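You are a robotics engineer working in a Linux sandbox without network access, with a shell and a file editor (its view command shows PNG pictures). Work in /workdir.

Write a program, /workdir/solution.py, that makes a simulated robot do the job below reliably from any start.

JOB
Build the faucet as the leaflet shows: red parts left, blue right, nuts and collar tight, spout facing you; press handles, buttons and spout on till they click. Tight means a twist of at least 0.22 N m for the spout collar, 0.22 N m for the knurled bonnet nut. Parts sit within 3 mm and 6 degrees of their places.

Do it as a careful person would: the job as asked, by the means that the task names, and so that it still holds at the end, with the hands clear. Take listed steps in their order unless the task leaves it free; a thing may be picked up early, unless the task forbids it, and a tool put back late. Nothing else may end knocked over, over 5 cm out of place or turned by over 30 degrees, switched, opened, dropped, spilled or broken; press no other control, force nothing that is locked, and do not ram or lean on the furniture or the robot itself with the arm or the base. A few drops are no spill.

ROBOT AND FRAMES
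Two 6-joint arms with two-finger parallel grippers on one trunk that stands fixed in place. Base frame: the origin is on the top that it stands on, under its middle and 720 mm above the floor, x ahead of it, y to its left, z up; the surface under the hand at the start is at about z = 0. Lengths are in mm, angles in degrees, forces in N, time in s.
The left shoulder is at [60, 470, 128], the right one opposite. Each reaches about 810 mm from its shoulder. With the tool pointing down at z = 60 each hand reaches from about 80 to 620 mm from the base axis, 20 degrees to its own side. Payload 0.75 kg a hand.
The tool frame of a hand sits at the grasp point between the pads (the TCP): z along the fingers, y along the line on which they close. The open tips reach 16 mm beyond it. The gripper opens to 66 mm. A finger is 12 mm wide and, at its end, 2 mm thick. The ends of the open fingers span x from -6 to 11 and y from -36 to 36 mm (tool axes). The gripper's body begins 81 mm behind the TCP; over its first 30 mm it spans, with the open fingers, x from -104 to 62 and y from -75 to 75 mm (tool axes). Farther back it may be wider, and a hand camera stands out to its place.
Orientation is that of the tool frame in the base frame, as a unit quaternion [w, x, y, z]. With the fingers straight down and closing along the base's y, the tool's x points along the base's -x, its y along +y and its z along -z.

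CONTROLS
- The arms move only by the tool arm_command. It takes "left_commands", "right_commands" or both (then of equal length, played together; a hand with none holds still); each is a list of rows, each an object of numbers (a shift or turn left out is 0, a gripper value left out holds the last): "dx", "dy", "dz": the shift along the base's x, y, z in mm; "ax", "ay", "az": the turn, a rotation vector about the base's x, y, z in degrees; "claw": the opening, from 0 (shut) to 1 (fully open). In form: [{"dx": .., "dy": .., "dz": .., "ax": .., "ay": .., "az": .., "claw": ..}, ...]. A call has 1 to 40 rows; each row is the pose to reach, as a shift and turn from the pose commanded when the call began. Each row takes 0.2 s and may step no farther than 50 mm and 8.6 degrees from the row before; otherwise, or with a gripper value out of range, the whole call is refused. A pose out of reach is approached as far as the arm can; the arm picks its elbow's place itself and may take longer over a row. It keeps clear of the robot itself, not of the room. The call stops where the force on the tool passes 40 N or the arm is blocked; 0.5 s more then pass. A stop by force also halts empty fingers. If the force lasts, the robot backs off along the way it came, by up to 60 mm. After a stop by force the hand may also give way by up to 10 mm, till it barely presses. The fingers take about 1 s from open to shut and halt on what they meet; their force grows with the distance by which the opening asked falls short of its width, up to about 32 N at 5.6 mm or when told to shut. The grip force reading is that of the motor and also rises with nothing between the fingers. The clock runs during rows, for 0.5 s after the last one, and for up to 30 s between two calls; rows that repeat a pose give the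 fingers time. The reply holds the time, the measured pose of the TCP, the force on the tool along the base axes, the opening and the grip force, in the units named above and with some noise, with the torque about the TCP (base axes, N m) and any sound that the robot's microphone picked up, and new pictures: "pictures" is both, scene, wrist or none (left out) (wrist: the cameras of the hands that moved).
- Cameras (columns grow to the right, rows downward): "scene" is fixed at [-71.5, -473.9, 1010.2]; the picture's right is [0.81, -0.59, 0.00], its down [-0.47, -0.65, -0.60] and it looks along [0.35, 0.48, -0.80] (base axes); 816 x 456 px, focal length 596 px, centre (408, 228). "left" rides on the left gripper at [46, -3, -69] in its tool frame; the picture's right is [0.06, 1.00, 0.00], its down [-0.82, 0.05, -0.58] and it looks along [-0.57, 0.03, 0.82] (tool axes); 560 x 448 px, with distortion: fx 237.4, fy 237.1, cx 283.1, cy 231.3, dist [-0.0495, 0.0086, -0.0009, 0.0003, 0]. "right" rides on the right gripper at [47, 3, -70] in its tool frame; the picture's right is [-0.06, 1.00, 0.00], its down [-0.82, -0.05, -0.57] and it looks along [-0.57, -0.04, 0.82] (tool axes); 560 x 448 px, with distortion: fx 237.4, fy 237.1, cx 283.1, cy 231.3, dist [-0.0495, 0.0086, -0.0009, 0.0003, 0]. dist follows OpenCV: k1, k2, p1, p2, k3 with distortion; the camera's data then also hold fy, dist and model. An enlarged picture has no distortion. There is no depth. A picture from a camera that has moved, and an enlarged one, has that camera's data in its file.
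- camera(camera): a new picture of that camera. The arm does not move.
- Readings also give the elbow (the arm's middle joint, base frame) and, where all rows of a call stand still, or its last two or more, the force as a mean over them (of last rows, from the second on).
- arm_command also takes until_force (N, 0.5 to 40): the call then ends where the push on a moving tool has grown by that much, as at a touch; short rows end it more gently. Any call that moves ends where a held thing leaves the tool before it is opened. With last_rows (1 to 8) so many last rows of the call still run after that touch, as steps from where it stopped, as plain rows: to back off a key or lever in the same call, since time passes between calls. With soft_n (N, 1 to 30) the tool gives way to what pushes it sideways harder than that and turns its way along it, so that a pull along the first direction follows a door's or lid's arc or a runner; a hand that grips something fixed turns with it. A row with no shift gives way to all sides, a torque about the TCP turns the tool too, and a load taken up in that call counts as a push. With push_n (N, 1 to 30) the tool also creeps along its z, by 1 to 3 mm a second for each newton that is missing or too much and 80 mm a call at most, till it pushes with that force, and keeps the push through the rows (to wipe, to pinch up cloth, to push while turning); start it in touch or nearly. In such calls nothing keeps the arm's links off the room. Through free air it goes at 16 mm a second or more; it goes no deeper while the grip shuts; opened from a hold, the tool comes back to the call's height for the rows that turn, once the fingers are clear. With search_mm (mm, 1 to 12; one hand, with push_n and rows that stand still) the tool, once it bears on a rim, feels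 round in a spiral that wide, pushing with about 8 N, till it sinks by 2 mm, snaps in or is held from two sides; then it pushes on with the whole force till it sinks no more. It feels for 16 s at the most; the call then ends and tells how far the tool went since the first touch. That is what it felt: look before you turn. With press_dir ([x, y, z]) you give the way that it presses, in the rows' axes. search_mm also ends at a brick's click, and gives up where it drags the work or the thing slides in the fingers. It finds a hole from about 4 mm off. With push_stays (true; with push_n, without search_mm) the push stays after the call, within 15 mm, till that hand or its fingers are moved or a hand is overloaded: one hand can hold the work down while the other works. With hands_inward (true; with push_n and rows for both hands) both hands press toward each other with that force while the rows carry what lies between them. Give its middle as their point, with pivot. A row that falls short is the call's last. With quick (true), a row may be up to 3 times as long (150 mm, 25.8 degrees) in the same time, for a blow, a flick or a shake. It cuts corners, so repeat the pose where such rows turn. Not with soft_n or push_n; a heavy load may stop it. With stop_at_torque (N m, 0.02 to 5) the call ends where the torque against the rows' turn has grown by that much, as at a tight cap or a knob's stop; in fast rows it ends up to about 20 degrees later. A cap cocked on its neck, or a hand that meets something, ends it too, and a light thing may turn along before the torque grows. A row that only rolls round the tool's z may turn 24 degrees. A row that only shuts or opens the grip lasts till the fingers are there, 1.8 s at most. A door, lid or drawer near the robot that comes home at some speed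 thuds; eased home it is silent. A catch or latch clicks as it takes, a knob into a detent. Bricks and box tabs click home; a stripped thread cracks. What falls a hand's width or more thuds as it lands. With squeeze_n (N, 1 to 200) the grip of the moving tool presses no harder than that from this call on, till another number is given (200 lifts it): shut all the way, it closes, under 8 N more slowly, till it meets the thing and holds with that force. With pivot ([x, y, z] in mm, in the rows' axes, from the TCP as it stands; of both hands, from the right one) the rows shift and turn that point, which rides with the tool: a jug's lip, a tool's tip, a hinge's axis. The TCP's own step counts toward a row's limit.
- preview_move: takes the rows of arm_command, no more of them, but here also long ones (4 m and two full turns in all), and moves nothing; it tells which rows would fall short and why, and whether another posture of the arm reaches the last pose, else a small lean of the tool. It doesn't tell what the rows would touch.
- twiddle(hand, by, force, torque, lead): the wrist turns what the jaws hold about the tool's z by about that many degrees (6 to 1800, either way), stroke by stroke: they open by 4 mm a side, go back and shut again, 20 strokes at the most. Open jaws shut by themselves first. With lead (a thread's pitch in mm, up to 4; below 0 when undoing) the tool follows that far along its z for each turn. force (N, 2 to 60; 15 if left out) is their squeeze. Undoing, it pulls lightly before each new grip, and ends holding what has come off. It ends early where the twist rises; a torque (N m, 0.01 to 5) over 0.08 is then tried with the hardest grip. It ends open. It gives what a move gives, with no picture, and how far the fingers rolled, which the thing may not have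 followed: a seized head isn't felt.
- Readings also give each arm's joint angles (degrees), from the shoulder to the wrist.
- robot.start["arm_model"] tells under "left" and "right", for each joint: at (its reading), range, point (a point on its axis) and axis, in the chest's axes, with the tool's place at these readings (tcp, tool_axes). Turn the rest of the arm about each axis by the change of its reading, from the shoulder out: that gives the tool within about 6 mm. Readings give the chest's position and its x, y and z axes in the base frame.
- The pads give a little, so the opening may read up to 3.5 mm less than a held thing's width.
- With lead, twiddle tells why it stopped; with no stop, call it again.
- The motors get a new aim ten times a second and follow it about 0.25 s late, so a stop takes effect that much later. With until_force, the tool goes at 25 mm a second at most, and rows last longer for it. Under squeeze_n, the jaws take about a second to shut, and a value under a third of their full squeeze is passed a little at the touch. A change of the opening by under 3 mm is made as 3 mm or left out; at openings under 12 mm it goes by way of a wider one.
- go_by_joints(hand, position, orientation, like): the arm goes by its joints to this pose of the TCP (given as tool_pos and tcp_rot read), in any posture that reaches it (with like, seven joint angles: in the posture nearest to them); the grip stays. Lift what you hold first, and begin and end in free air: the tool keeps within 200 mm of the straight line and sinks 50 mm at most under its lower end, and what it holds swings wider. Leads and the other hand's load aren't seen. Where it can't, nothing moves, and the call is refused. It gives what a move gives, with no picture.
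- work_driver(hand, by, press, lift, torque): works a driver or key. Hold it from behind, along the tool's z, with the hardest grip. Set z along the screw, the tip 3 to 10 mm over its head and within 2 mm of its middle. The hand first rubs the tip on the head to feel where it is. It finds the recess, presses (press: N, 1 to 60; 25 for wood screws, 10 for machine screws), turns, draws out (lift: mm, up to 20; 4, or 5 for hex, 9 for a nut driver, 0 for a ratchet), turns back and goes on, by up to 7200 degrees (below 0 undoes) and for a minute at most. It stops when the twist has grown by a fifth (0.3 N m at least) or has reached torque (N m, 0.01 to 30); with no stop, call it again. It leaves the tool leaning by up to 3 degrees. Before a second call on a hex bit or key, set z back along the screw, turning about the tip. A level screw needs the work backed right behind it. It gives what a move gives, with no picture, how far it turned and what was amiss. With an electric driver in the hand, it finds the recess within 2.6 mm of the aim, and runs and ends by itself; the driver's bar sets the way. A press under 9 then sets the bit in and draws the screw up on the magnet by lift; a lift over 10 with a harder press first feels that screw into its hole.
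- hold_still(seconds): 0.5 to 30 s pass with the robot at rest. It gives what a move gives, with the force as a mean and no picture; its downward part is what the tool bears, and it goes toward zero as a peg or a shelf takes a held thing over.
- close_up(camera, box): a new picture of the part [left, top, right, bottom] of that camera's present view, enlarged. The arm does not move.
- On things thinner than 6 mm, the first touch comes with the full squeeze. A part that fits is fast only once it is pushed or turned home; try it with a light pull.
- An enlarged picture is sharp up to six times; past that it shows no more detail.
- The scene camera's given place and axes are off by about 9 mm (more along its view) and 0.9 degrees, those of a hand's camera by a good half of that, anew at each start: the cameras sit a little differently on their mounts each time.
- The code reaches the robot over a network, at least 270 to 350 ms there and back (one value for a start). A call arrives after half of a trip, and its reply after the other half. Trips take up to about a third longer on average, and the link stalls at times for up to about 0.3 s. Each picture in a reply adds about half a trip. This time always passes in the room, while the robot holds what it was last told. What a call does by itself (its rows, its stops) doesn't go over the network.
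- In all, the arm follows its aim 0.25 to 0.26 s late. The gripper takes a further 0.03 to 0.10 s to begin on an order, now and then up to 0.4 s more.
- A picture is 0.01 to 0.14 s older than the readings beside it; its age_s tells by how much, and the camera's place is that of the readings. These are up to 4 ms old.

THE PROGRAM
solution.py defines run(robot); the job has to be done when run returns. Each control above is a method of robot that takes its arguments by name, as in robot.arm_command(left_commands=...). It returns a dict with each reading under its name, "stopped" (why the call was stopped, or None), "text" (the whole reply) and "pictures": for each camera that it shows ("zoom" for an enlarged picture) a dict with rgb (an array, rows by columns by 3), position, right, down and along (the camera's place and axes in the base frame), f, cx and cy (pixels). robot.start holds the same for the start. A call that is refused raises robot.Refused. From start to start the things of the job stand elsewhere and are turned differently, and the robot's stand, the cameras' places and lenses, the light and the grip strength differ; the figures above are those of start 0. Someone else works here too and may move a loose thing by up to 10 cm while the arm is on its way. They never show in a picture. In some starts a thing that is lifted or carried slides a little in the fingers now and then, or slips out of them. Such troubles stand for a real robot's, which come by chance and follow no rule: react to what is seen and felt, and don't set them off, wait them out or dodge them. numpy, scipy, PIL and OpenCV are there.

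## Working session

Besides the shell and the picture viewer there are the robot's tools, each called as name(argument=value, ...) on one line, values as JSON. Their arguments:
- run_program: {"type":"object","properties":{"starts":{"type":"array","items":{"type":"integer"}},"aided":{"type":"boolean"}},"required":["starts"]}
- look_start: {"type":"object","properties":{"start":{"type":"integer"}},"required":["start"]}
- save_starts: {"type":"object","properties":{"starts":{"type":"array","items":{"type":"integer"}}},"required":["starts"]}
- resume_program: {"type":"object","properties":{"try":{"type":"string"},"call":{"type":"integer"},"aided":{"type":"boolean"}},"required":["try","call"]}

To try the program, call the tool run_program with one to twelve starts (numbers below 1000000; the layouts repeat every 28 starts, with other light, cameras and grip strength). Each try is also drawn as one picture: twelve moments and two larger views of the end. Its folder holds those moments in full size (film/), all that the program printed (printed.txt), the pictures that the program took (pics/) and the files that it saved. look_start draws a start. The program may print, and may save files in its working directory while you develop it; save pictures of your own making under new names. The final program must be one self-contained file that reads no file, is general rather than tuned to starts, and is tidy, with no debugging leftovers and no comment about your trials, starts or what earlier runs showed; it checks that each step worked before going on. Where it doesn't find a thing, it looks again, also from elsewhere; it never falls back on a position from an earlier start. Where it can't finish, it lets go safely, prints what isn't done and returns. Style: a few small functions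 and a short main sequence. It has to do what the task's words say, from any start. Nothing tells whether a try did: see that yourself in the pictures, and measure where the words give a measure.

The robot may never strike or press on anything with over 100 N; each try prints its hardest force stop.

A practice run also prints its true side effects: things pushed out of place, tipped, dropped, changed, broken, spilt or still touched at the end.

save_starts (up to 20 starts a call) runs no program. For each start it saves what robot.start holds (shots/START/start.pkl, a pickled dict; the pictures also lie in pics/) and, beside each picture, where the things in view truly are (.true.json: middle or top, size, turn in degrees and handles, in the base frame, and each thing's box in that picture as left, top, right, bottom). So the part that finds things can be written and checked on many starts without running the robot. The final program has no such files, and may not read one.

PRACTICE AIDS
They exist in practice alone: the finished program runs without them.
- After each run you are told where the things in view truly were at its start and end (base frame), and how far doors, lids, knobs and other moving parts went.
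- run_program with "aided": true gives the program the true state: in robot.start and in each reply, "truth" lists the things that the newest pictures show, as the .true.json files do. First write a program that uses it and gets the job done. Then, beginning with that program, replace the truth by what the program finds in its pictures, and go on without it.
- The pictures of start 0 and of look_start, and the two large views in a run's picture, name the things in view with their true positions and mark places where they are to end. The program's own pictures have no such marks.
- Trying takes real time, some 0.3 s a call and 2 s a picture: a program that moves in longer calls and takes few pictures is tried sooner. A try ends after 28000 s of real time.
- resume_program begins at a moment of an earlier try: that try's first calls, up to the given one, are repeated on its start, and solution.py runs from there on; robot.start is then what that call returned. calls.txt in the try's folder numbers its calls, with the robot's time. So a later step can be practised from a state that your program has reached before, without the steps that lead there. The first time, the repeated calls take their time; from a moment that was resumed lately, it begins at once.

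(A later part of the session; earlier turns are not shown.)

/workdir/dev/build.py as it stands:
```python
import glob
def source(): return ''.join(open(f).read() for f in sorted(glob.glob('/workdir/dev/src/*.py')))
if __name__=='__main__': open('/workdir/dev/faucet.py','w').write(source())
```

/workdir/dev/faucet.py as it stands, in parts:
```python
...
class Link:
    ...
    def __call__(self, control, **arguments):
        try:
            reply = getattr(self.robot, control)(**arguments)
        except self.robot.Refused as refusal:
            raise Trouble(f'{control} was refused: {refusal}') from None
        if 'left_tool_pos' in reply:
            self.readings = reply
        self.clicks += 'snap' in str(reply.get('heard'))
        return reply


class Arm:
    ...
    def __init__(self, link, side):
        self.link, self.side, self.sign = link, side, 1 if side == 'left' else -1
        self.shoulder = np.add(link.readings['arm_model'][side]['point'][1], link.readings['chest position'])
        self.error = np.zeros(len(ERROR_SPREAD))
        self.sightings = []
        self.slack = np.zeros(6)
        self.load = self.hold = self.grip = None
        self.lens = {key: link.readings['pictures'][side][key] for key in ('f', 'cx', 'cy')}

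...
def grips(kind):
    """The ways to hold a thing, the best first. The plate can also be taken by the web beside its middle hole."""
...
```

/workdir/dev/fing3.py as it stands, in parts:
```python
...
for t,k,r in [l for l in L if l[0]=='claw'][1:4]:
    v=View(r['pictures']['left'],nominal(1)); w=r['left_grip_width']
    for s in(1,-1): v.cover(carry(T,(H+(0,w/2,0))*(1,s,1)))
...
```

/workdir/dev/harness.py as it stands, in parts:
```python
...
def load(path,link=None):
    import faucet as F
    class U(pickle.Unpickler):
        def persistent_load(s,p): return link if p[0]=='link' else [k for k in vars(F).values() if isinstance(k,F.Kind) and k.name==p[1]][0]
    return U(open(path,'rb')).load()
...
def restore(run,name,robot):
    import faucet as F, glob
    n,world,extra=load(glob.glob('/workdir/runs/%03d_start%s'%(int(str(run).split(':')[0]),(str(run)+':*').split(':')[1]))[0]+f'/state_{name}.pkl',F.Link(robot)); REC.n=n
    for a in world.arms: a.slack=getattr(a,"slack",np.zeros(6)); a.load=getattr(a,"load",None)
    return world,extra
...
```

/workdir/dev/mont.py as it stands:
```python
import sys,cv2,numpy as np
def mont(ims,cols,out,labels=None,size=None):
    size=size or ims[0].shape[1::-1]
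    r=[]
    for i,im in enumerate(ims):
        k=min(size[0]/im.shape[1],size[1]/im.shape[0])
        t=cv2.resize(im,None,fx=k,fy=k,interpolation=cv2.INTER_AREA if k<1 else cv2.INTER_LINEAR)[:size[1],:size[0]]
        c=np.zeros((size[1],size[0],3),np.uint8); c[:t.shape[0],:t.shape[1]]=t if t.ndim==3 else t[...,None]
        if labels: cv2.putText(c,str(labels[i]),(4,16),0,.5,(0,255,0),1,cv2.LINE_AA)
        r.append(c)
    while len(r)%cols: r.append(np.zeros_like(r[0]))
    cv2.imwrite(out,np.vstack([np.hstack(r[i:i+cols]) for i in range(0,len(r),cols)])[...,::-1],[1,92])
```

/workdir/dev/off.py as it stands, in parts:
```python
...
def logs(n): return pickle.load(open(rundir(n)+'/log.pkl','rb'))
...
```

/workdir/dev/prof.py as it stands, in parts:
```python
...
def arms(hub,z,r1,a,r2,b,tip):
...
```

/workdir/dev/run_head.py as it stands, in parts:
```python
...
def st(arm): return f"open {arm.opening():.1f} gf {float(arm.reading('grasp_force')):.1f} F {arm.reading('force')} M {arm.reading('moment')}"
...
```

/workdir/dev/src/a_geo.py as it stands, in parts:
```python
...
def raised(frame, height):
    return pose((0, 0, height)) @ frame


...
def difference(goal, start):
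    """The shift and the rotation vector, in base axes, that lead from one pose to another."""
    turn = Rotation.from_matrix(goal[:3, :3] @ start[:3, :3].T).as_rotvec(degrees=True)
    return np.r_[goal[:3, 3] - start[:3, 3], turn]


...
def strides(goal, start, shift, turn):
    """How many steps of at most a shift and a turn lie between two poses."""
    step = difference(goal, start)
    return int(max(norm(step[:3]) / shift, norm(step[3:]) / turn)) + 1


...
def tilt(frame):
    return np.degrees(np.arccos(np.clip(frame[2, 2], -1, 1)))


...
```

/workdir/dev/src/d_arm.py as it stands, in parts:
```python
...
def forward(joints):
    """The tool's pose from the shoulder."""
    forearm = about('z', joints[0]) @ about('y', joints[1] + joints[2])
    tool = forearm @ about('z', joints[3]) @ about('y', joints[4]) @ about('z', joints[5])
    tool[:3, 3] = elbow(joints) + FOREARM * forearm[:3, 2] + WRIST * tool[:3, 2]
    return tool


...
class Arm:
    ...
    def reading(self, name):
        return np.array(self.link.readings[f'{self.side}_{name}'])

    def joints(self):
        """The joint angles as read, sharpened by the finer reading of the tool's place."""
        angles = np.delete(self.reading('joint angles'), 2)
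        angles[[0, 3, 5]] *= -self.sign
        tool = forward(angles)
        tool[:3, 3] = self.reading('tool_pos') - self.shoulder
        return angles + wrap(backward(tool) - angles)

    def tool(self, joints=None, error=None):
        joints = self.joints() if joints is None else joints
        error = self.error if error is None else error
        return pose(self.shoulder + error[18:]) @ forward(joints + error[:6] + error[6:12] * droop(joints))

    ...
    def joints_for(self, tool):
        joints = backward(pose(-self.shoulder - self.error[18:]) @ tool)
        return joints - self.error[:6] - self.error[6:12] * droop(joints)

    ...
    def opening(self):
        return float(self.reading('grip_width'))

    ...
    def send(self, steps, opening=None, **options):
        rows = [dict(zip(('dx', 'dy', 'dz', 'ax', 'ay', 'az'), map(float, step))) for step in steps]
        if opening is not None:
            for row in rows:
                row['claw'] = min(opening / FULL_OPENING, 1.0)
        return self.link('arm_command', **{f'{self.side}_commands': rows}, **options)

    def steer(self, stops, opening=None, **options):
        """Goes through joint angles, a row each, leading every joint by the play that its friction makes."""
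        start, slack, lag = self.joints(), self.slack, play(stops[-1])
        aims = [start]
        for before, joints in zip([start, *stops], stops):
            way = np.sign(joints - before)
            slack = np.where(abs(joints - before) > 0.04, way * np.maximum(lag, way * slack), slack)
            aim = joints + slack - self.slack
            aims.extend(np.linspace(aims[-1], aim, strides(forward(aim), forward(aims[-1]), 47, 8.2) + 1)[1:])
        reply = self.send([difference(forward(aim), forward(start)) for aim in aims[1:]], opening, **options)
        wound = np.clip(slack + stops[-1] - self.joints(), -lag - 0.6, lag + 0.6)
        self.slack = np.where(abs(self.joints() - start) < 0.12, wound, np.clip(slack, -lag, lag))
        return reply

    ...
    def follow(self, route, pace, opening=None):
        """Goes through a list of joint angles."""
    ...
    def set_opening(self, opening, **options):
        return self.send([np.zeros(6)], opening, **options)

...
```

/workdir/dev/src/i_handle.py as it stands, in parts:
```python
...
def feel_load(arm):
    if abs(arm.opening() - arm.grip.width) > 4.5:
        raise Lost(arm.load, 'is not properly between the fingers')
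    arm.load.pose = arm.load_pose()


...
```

```bash
cd /workdir; cat > /tmp/t.py <<'E'
from off import *
for l in logs('29:6'):
    if l[0] in range(159,175):
        r=l[3]; print(l[0],l[1],r.get('left_tool_pos'),r.get('left_joint angles'),r.get('left_grip_width'),r.get('left_moment'),[ (t['centre'],t['yaw'],t['tilt']) for t in r.get('truth') or [] if 'collar' in t['name']])
        if l[0]==161: print(r['text'][:300], r['text'][-400:])
d=pickle.load(open('shots/6/start.pkl','rb')); print(d['arm_model']['left']['range'])
for l in logs('29:13')[-4:]: print(l[0],l[1],l[3]['text'][:200].replace('\n','|'),l[3].get('right_grip_width'),l[3].get('right_grasp_force'),l[3].get('heard'))
E
dev/py /tmp/t.py; ls runs/029_start6/film
```

```text
159 arm_command [286.9, 61.5, 94.8] [61.0, 25.3, 0.0, 80.1, -0.2, 75.8, -1.1] 65.0 [0.27, 0.04, -0.03] [([285.0, 60.0, 80.0], -165.0, 0)]
160 arm_command [286.5, 63.4, 92.6] [60.7, 24.9, 0.0, 81.1, 0.4, 75.0, -1.4] 65.0 [0.26, 0.06, 0.0] [([285.0, 60.0, 80.0], -165.0, 0)]
161 twiddle [287.9, 62.5, 93.1] [60.6, 24.6, 0.0, 81.5, 0.3, 74.1, -173.4] 40.6 [0.16, -0.1, 0.03] [([285.0, 60.0, 79.0], -42.0, 0)]
time: 463.2
left_tool_pos: [287.9, 62.5, 93.1]
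left_tcp_rot: [0.002, 0.891, -0.453, -0.003]
left_force: [0.8, -1.9, 0.5]
left_moment: [0.16, -0.1, 0.03]
left_grip_width: 40.6
left_grasp_force: 13.4
left_joint angles: [60.6, 24.6, 0.0, 81.5, 0.3, 74.1, -173.4]
left_elbow: [148.1, 314.0, 376.0]
right_ 344, 0.128]
right_force: [-0.1, 0.0, -0.8]
right_moment: [0.0, 0.03, -0.01]
right_grip_width: 66.0
right_grasp_force: 0.1
right_joint angles: [-3.0, -45.6, 0.0, 116.5, 2.0, 93.0, -141.9]
right_elbow: [-112.0, -460.8, 380.1]
chest position: [-0.0, 0.3, 128.1]
chest axes: [[1.0, 0.0, 0.0], [0.0, 1.0, 0.0], [0.0, 0.0, 1.0]]
fingers rolled: 241.0
strokes: 8
stopped: the arm has no room for the strokes
162 arm_command [284.9, 64.7, 90.8] [61.1, 26.0, 0.0, 79.8, -0.5, 77.2, -13.8] 66.0 [-0.22, -0.13, -0.04] [([285.0, 60.0, 79.0], -42.0, 0)]
163 arm_command [288.4, 62.5, 85.5] [60.8, 26.0, 0.0, 80.8, -0.1, 74.7, -1.0] 66.0 [0.2, 0.09, -0.05] [([285.0, 60.0, 79.0], -42.0, 0)]
164 twiddle [286.7, 63.7, 79.5] [61.6, 26.5, 0.0, 81.1, -1.8, 74.6, -175.2] 40.4 [-0.37, 0.08, 0.06] [([285.0, 60.0, 79.0], 167.0, 0)]
165 arm_command [284.3, 63.4, 87.7] [61.5, 26.5, 0.0, 79.5, -0.9, 77.3, -19.8] 66.0 [0.08, -0.04, -0.02] [([285.0, 60.0, 79.0], 167.0, 0)]
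166 arm_command [289.9, 62.9, 83.9] [60.6, 26.3, 0.0, 80.6, -0.2, 74.7, -1.3] 66.0 [0.16, 0.09, -0.01] [([285.0, 60.0, 79.0], 167.0, 0)]
167 twiddle [287.1, 63.8, 82.9] [60.9, 25.8, 0.0, 81.6, -0.3, 74.0, -124.4] 61.4 [-0.2, -0.18, 0.01] [([285.0, 60.0, 77.0], -157.0, 0)]
168 arm_command [286.9, 64.6, 89.2] [61.3, 26.2, 0.0, 79.7, -1.2, 76.9, -0.7] 66.0 [-0.21, -0.11, -0.02] [([285.0, 60.0, 77.0], -157.0, 0)]
169 twiddle [286.8, 63.3, 88.3] [61.4, 26.2, 0.0, 79.9, -1.3, 76.4, -148.0] 41.5 [0.16, 0.11, 0.05] [([285.0, 60.0, 76.0], -151.0, 0)]
170 arm_command [287.2, 65.5, 89.1] [61.0, 26.2, 0.0, 79.7, -0.8, 77.1, -1.7] 66.0 [0.27, 0.03, -0.05] [([285.0, 60.0, 76.0], -151.0, 0)]
171 twiddle [309.3, 51.6, 87.8] [59.4, 29.4, 0.0, 74.6, -0.5, 76.9, -149.3] 18.4 [0.25, 0.02, 0.04] [([285.0, 60.0, 76.0], -179.0, 0)]
172 arm_command [286.7, 64.3, 79.3] [61.0, 27.3, 0.0, 79.8, -0.6, 76.5, -1.1] 65.6 [0.23, 0.06, -0.04] [([285.0, 60.0, 76.0], -179.0, 0)]
173 twiddle [316.4, 76.0, 83.6] [57.6, 27.1, 0.0, 79.3, -1.6, 75.8, -115.9] 0.0 [0.1, 0.18, 0.02] [([285.0, 60.0, 76.0], 177.0, 0)]
174 arm_command [286.9, 65.4, 79.4] [61.1, 26.8, 0.0, 80.8, -0.9, 75.4, -0.8] 66.0 [0.03, -0.07, -0.06] [([285.0, 60.0, 76.0], 177.0, 0)]
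[[-175.0, 175.0], [-104.0, 70.0], [0.0, 0.0], [2.0, 178.0], [-175.0, 175.0], [-105.0, 126.0], [-175.0, 175.0]]
97 arm_command time: 311.1|left_tool_pos: [340.1, 448.7, 345.4]|left_tcp_rot: [-0.013, 0.001, 1.0, 0.001]|left_force: [-0.6, 1.0, -1.0]|left_moment: [-0.03, 0.0, 0.01]|left_grip_width: 66.0|left_grasp_force: 0.0|lef 56.4 0.0 None
98 close_up 0.96 times; it has an f, cx and cy of its own None None None
99 close_up 0.96 times; it has an f, cx and cy of its own None None None
100 arm_command time: 314.9|left_tool_pos: [340.1, 448.7, 345.4]|left_tcp_rot: [-0.013, 0.001, 1.0, 0.001]|left_force: [-1.1, -0.1, -0.6]|left_moment: [0.0, 0.02, 0.02]|left_grip_width: 66.0|left_grasp_force: 0.1|lef 0.0 24.4 None
00_0s.png
01_31s.png
02_56s.png
03_97s.png
04_122s.png
05_167s.png
06_216s.png
07_269s.png
08_314s.png
09_393s.png
10_595s.png
11_736s.png
```

View /workdir/runs/029_start6/film.png

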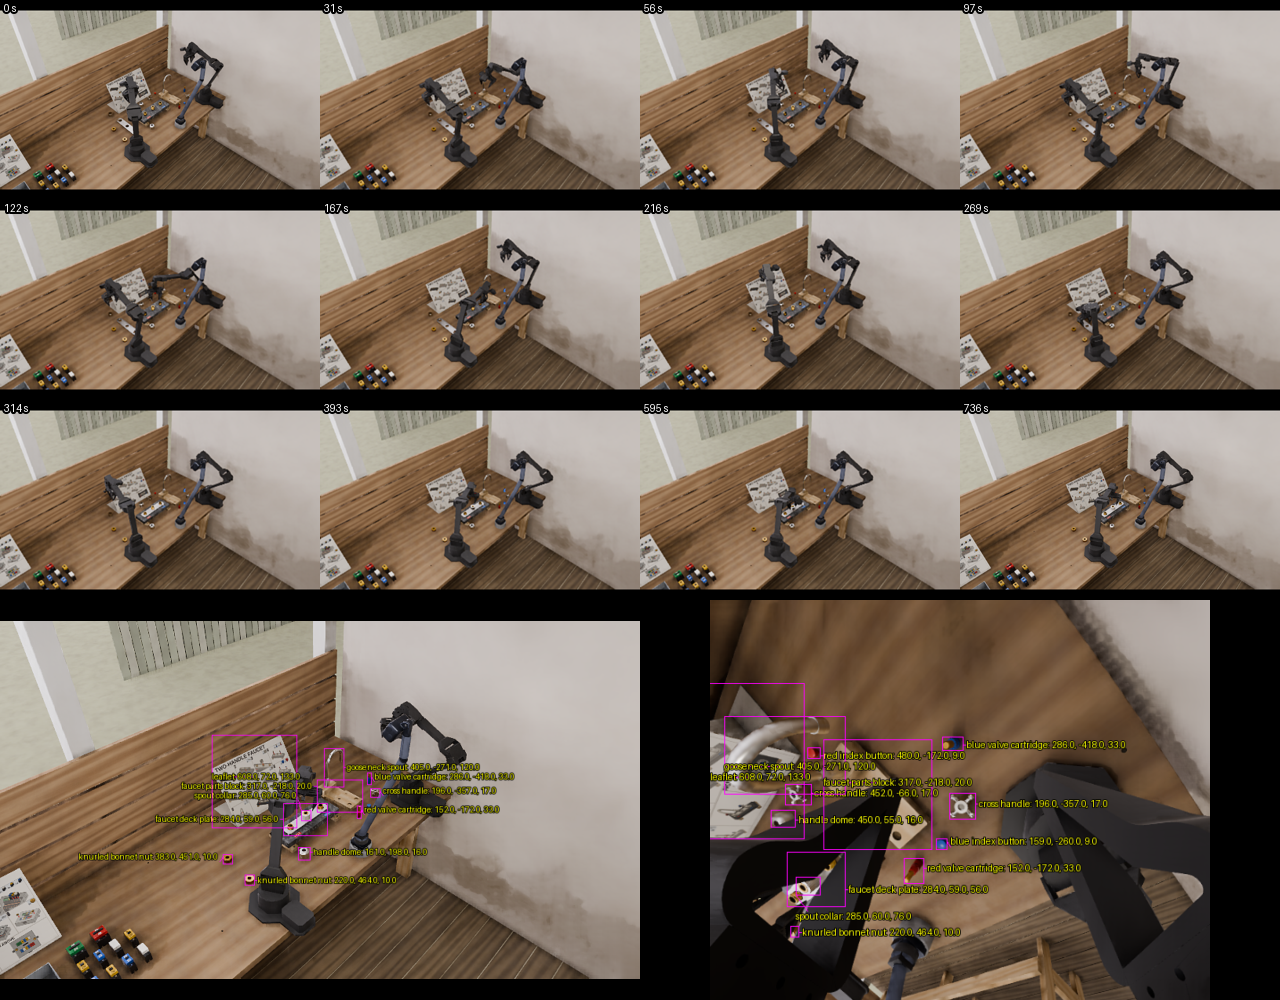

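```bash
cd /workdir; python3 - <<'E'
def sub(f,a,b,n=1):
    p='dev/src/'+f; s=open(p).read(); assert a in s,(f,a); open(p,'w').write(s.replace(a,b,n))
sub('d_arm.py','''        aims = [start]
''','''        aims = [start + slack]
''')
sub('d_arm.py','''            aim = joints + slack - self.slack
            aims.extend(np.linspace(aims[-1], aim, strides(forward(aim), forward(aims[-1]), 47, 8.2) + 1)[1:])
        reply = self.send([difference(forward(aim), forward(start)) for aim in aims[1:]], opening, **options)
''','''            count = strides(forward(joints + slack), forward(aims[-1]), 47, 8.2)
            aims.extend(np.linspace(aims[-1], joints + slack, count + 1)[1:])
        reply = self.send([difference(forward(aim), forward(aims[0])) for aim in aims[1:]], opening, **options)
''')
sub('i_handle.py',"if abs(arm.opening() - arm.grip.width) > 4.5:","if abs(arm.opening() - arm.grip.width) > 4.5 or arm.reading('grasp_force') < 8:")
E
cat > /tmp/body.py <<'E'
def tr(r,word): return [(t['centre'][2],t['yaw'],t['tilt']) for t in r.get('truth') or [] if word in t['name']]
def main(R):
    w,_=H.restore('29:6','0',R); R.n=160
    arm=w.arms[0]; grip=grips(COLLAR)[0]; arm.slack=np.array([0,.9,.4,0,0,0])
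    base=arm.joints(); axis=arm.tool()[:3,3]
    def log(tag,r): dbg(tag,(arm.tool()[:3,3]-axis),'tilt %.1f'%(180-tilt(arm.tool())),'j6 %.0f'%arm.joints()[5],st(arm),tr(r,'collar'))
    turned=0
    for k in range(7):
        goal=arm.joints_for(raised(arm.tool(base),-min(turned/240,5.5))); goal[5]=-130
        arm.follow([goal],5,60); log('back',arm.link.readings)
        log('shut',arm.set_opening(0,squeeze_n=15))
        j=arm.joints(); r=arm.steer([j+(0,0,0,0,0,a) for a in np.arange(8,270,8)],stop_at_torque=0.15); turned+=arm.joints()[5]-j[5]
        log('roll %.0f'%turned,r)
        if r['stopped']:
            log('hard',arm.set_opening(0,squeeze_n=200))
            for n in range(8):
                j=arm.joints(); r=arm.steer([j+(0,0,0,0,0,a) for a in (2,4,6,6,6)]); log('  more',r)
                if abs(arm.reading('moment')[2])>0.42: break
            break
        log('open',arm.set_opening(60))
    log('open',arm.set_opening(60))
E
dev/mk
```

```text
(no output)
```

resume_program(try="029_start6", call=160, aided=true)

```text
start 6: the program ran to its end; ended at 518 s after 27 calls; force stops 0; side effects: none; picture: runs/030_start6/film.png
truly, at the start (base frame, mm): faucet deck plate middle [328.0, 343.0, 6.0], turned -1.0 degrees; red valve cartridge middle [152.0, -172.0, 33.0], turned -2.0 degrees; handle dome middle [450.0, 55.0, 16.0], turned 146.0 degrees; blue valve cartridge middle [286.0, -418.0, 33.0], turned 30.0 degrees; handle dome middle [161.0, 198.0, 16.0], turned -4.0 degrees; spout collar middle [558.0, 352.0, 14.0], turned 173.0 degrees; knurled bonnet nut middle [220.0, 464.0, 10.0], turned -15.0 degrees; cross handle middle [452.0, -66.0, 17.0], turned 103.0 degrees; red index button middle [480.0, -172.0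, 9.0], turned 148.0 degrees; knurled bonnet nut middle [383.0, 451.0, 10.0], turned -64.0 degrees; cross handle middle [196.0, -357.0, 17.0], turned 5.0 degrees; gooseneck spout middle [405.0, -271.0, 120.0], turned 2.0 degrees; faucet parts block middle [317.0, -218.0, 20.0], turned -88.0 degrees
truly, at the end (base frame, mm): faucet deck plate middle [284.0, 60.0, 56.0], turned -90.0 degrees; red valve cartridge middle [152.0, -172.0, 33.0], turned -2.0 degrees; handle dome middle [450.0, 55.0, 16.0], turned 146.0 degrees; blue valve cartridge middle [286.0, -418.0, 33.0], turned 30.0 degrees; handle dome middle [161.0, 198.0, 16.0], turned -4.0 degrees; spout collar middle [285.0, 60.0, 76.0], turned 178.0 degrees; knurled bonnet nut middle [220.0, 464.0, 10.0], turned -15.0 degrees; cross handle middle [452.0, -66.0, 17.0], turned 103.0 degrees; red index button middle [480.0, -172.0, 9.0], turned 148.0 degrees; knurled bonnet nut middle [383.0, 451.0, 10.0], turned -64.0 degrees; cross handle middle [196.0, -357.0, 17.0], turned 5.0 degrees; blue index button middle [159.0, -260.0, 9.0], turned -84.0 degrees; gooseneck spout middle [405.0, -271.0, 120.0], turned 2.0 degrees; faucet parts block middle [317.0, -218.0, 20.0], turned -88.0 degrees; leaflet middle [608.0, 72.0, 133.0], turned -92.0 degrees
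```

```bash
cd /workdir; cut -c1-220 runs/030_start6/dbg.txt
```

```text
[161 411s] back [-0.37  1.76  7.1 ] tilt 4.8 j6 -132 open 60.0 gf 0.0 F [-4.4  8.6 -1.9] M [-0.2  -0.2  -0.06] [(80.0, -165.0, 0)]
[162 413s] shut [2.25 2.4  7.2 ] tilt 4.9 j6 -131 open 41.5 gf 12.9 F [0.1 1.7 2.7] M [ 0.09 -0.18 -0.04] [(80.0, -163.0, 0)]
[163 424s] roll 262 [ 1.56 -2.05  7.9 ] tilt 7.4 j6 131 open 41.0 gf 16.2 F [  5.2 -12.7   6. ] M [0.07 0.15 0.09] [(79.0, -57.0, 0)]
[164 426s] open [ 1.14 -0.65  6.38] tilt 7.8 j6 131 open 60.0 gf 0.1 F [ 2.6 -6.8  2. ] M [-0.08  0.06  0.03] [(79.0, -57.0, 0)]
[166 436s] back [ 0.11 -0.88 -2.45] tilt 1.8 j6 -131 open 60.0 gf 0.1 F [  4.1 -10.   -0.3] M [ 0.26  0.07 -0.03] [(79.0, -57.0, 0)]
[167 438s] shut [ 1.13 -1.07 -3.43] tilt 1.4 j6 -131 open 40.8 gf 12.8 F [ 1.5 -3.2 -0.4] M [-0.15 -0.15 -0.04] [(79.0, -57.0, 0)]
[168 448s] roll 525 [ 4.28 -1.11 -0.31] tilt 2.2 j6 132 open 40.4 gf 13.7 F [ 10.2 -17.2   0.6] M [0.08 0.14 0.06] [(78.0, 36.0, 0)]
[169 450s] open [ 1.55 -0.55 -1.83] tilt 2.5 j6 132 open 60.4 gf 0.0 F [  6.2 -11.3   0. ] M [-0.21 -0.2   0.01] [(78.0, 35.0, 0)]
[171 461s] back [ 0.25 -0.28 -3.1 ] tilt 1.3 j6 -130 open 60.4 gf 0.1 F [ 3.8 -7.9 -2.6] M [ 0.   -0.04 -0.04] [(78.0, 35.0, 0)]
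[172 463s] shut [ 1.66  0.24 -2.99] tilt 1.3 j6 -131 open 41.3 gf 13.5 F [  6.3 -11.5   0. ] M [0.23 0.11 0.01] [(78.0, 36.0, 0)]
[173 472s] roll 788 [ 3.99 -1.02 -0.11] tilt 2.2 j6 132 open 40.4 gf 13.3 F [  8.8 -16.3   1.9] M [0.12 0.15 0.1 ] [(77.0, 126.0, 0)]
[174 473s] open [ 2.46  1.17 -3.14] tilt 2.7 j6 133 open 60.4 gf 0.0 F [  6.5 -13.1  -0.3] M [0.24 0.1  0.01] [(77.0, 126.0, 0)]
[176 484s] back [ 0.67  1.02 -9.19] tilt 1.4 j6 -130 open 60.4 gf 0.0 F [-0.6  1.2 -3. ] M [-0.2  -0.21 -0.02] [(77.0, 126.0, 0)]
[177 485s] shut [ 1.58  0.93 -8.97] tilt 1.1 j6 -130 open 41.4 gf 13.2 F [ 4.5 -7.9  0. ] M [0.19 0.09 0.  ] [(77.0, 126.0, 0)]
[178 495s] roll 1050 [ 2.81 -0.94 -6.07] tilt 1.8 j6 132 open 40.3 gf 14.0 F [ 2.8 -5.6 -3.3] M [0.19 0.09 0.1 ] [(76.0, -144.0, 0)]
[179 496s] open [ 2.2   0.26 -7.79] tilt 2.0 j6 133 open 60.2 gf 0.0 F [  6.2 -11.6   0.5] M [0.23 0.09 0.02] [(76.0, -144.0, 0)]
[181 506s] back [  1.28   0.13 -10.08] tilt 1.2 j6 -130 open 60.2 gf 0.1 F [ 4.2 -8.4 -2.3] M [ 0.03 -0.02 -0.03] [(76.0, -144.0, 0)]
[182 508s] shut [ 1.48  0.13 -9.88] tilt 1.2 j6 -131 open 41.3 gf 13.0 F [ 4.7 -9.3  0.1] M [ 0.24  0.15 -0.03] [(76.0, -144.0, 0)]
[183 511s]   STOP arm_command stopped in row 10 (left hand): the torque grew by the amount asked; the commanded pose is now the measured one
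[183 511s] roll 1104 [ 5.27  0.88 -5.73] tilt 2.1 j6 -76 open 40.6 gf 12.8 F [-0.7  3.2  1.4] M [-0.31  0.03 -0.14] [(76.0, -176.0, 0)]
[184 513s] hard [ 5.27  0.98 -5.82] tilt 2.0 j6 -76 open 39.8 gf 28.6 F [ 4.6 -7.   6.7] M [ 0.65  0.29 -0.14] [(76.0, -176.0, 0)]
[185 515s]   more [ 5.38  0.88 -5.81] tilt 2.1 j6 -74 open 39.8 gf 27.7 F [ 2.1 -5.1  4.8] M [0.52 0.13 0.38] [(76.0, -178.0, 0)]
[186 517s]   more [ 5.69  0.68 -5.9 ] tilt 2.1 j6 -69 open 39.8 gf 28.1 F [-0.8 -0.7  1.2] M [ 0.31 -0.08  0.59] [(76.0, 178.0, 0)]
[187 518s] open [ 5.79  0.89 -5.91] tilt 2.1 j6 -65 open 59.9 gf 0.2 F [0.3 0.1 0.4] M [-0.02  0.06  0.02] [(76.0, 178.0, 0)]
[187 518s] real 54.69246220588684
```

```bash
cd /workdir; ls; ls dev dev/src; wc -l dev/src/*; cat dev/mk; cat dev/build.py
```

```text
dev
out
pics
runs
shots
solution.py
start0
dev:
__pycache__
ba0.py
ba1.py
build.py
cal0.py
cal1.py
dims.py
dims2.py
ev.py
faucet.py
fing.py
fing2.py
fing3.py
harness.py
idev.py
kin0.py
kin1.py
kin2.py
layouts.py
lib0.py
mk
mont.py
off.py
plans.py
play.py
prof.py
py
run_find.py
run_head.py
run_mech.py
sheet.py
slack.py
slack2.py
src
src_v1
src_v2
src_v3
stiff.py
stub.py
t1.py
tab.py

dev/src:
a_geo.py
b_view.py
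c_parts.py
d_arm.py
e_world.py
f_calib.py
g_find.py
h_plan.py
i_handle.py
j_build.py
  103 dev/src/a_geo.py
  217 dev/src/b_view.py
  124 dev/src/c_parts.py
  212 dev/src/d_arm.py
   98 dev/src/e_world.py
   71 dev/src/f_calib.py
  170 dev/src/g_find.py
  127 dev/src/h_plan.py
  109 dev/src/i_handle.py
  119 dev/src/j_build.py
 1350 total
#!/bin/bash
cd /workdir; python3 dev/build.py; cat dev/run_head.py dev/run_mech.py dev/run_find.py /tmp/body.py > solution.py; python3 -c "import sys; sys.path.insert(0,'dev'); import solution"
import glob
def source(): return ''.join(open(f).read() for f in sorted(glob.glob('/workdir/dev/src/*.py')))
if __name__=='__main__': open('/workdir/dev/faucet.py','w').write(source())
```

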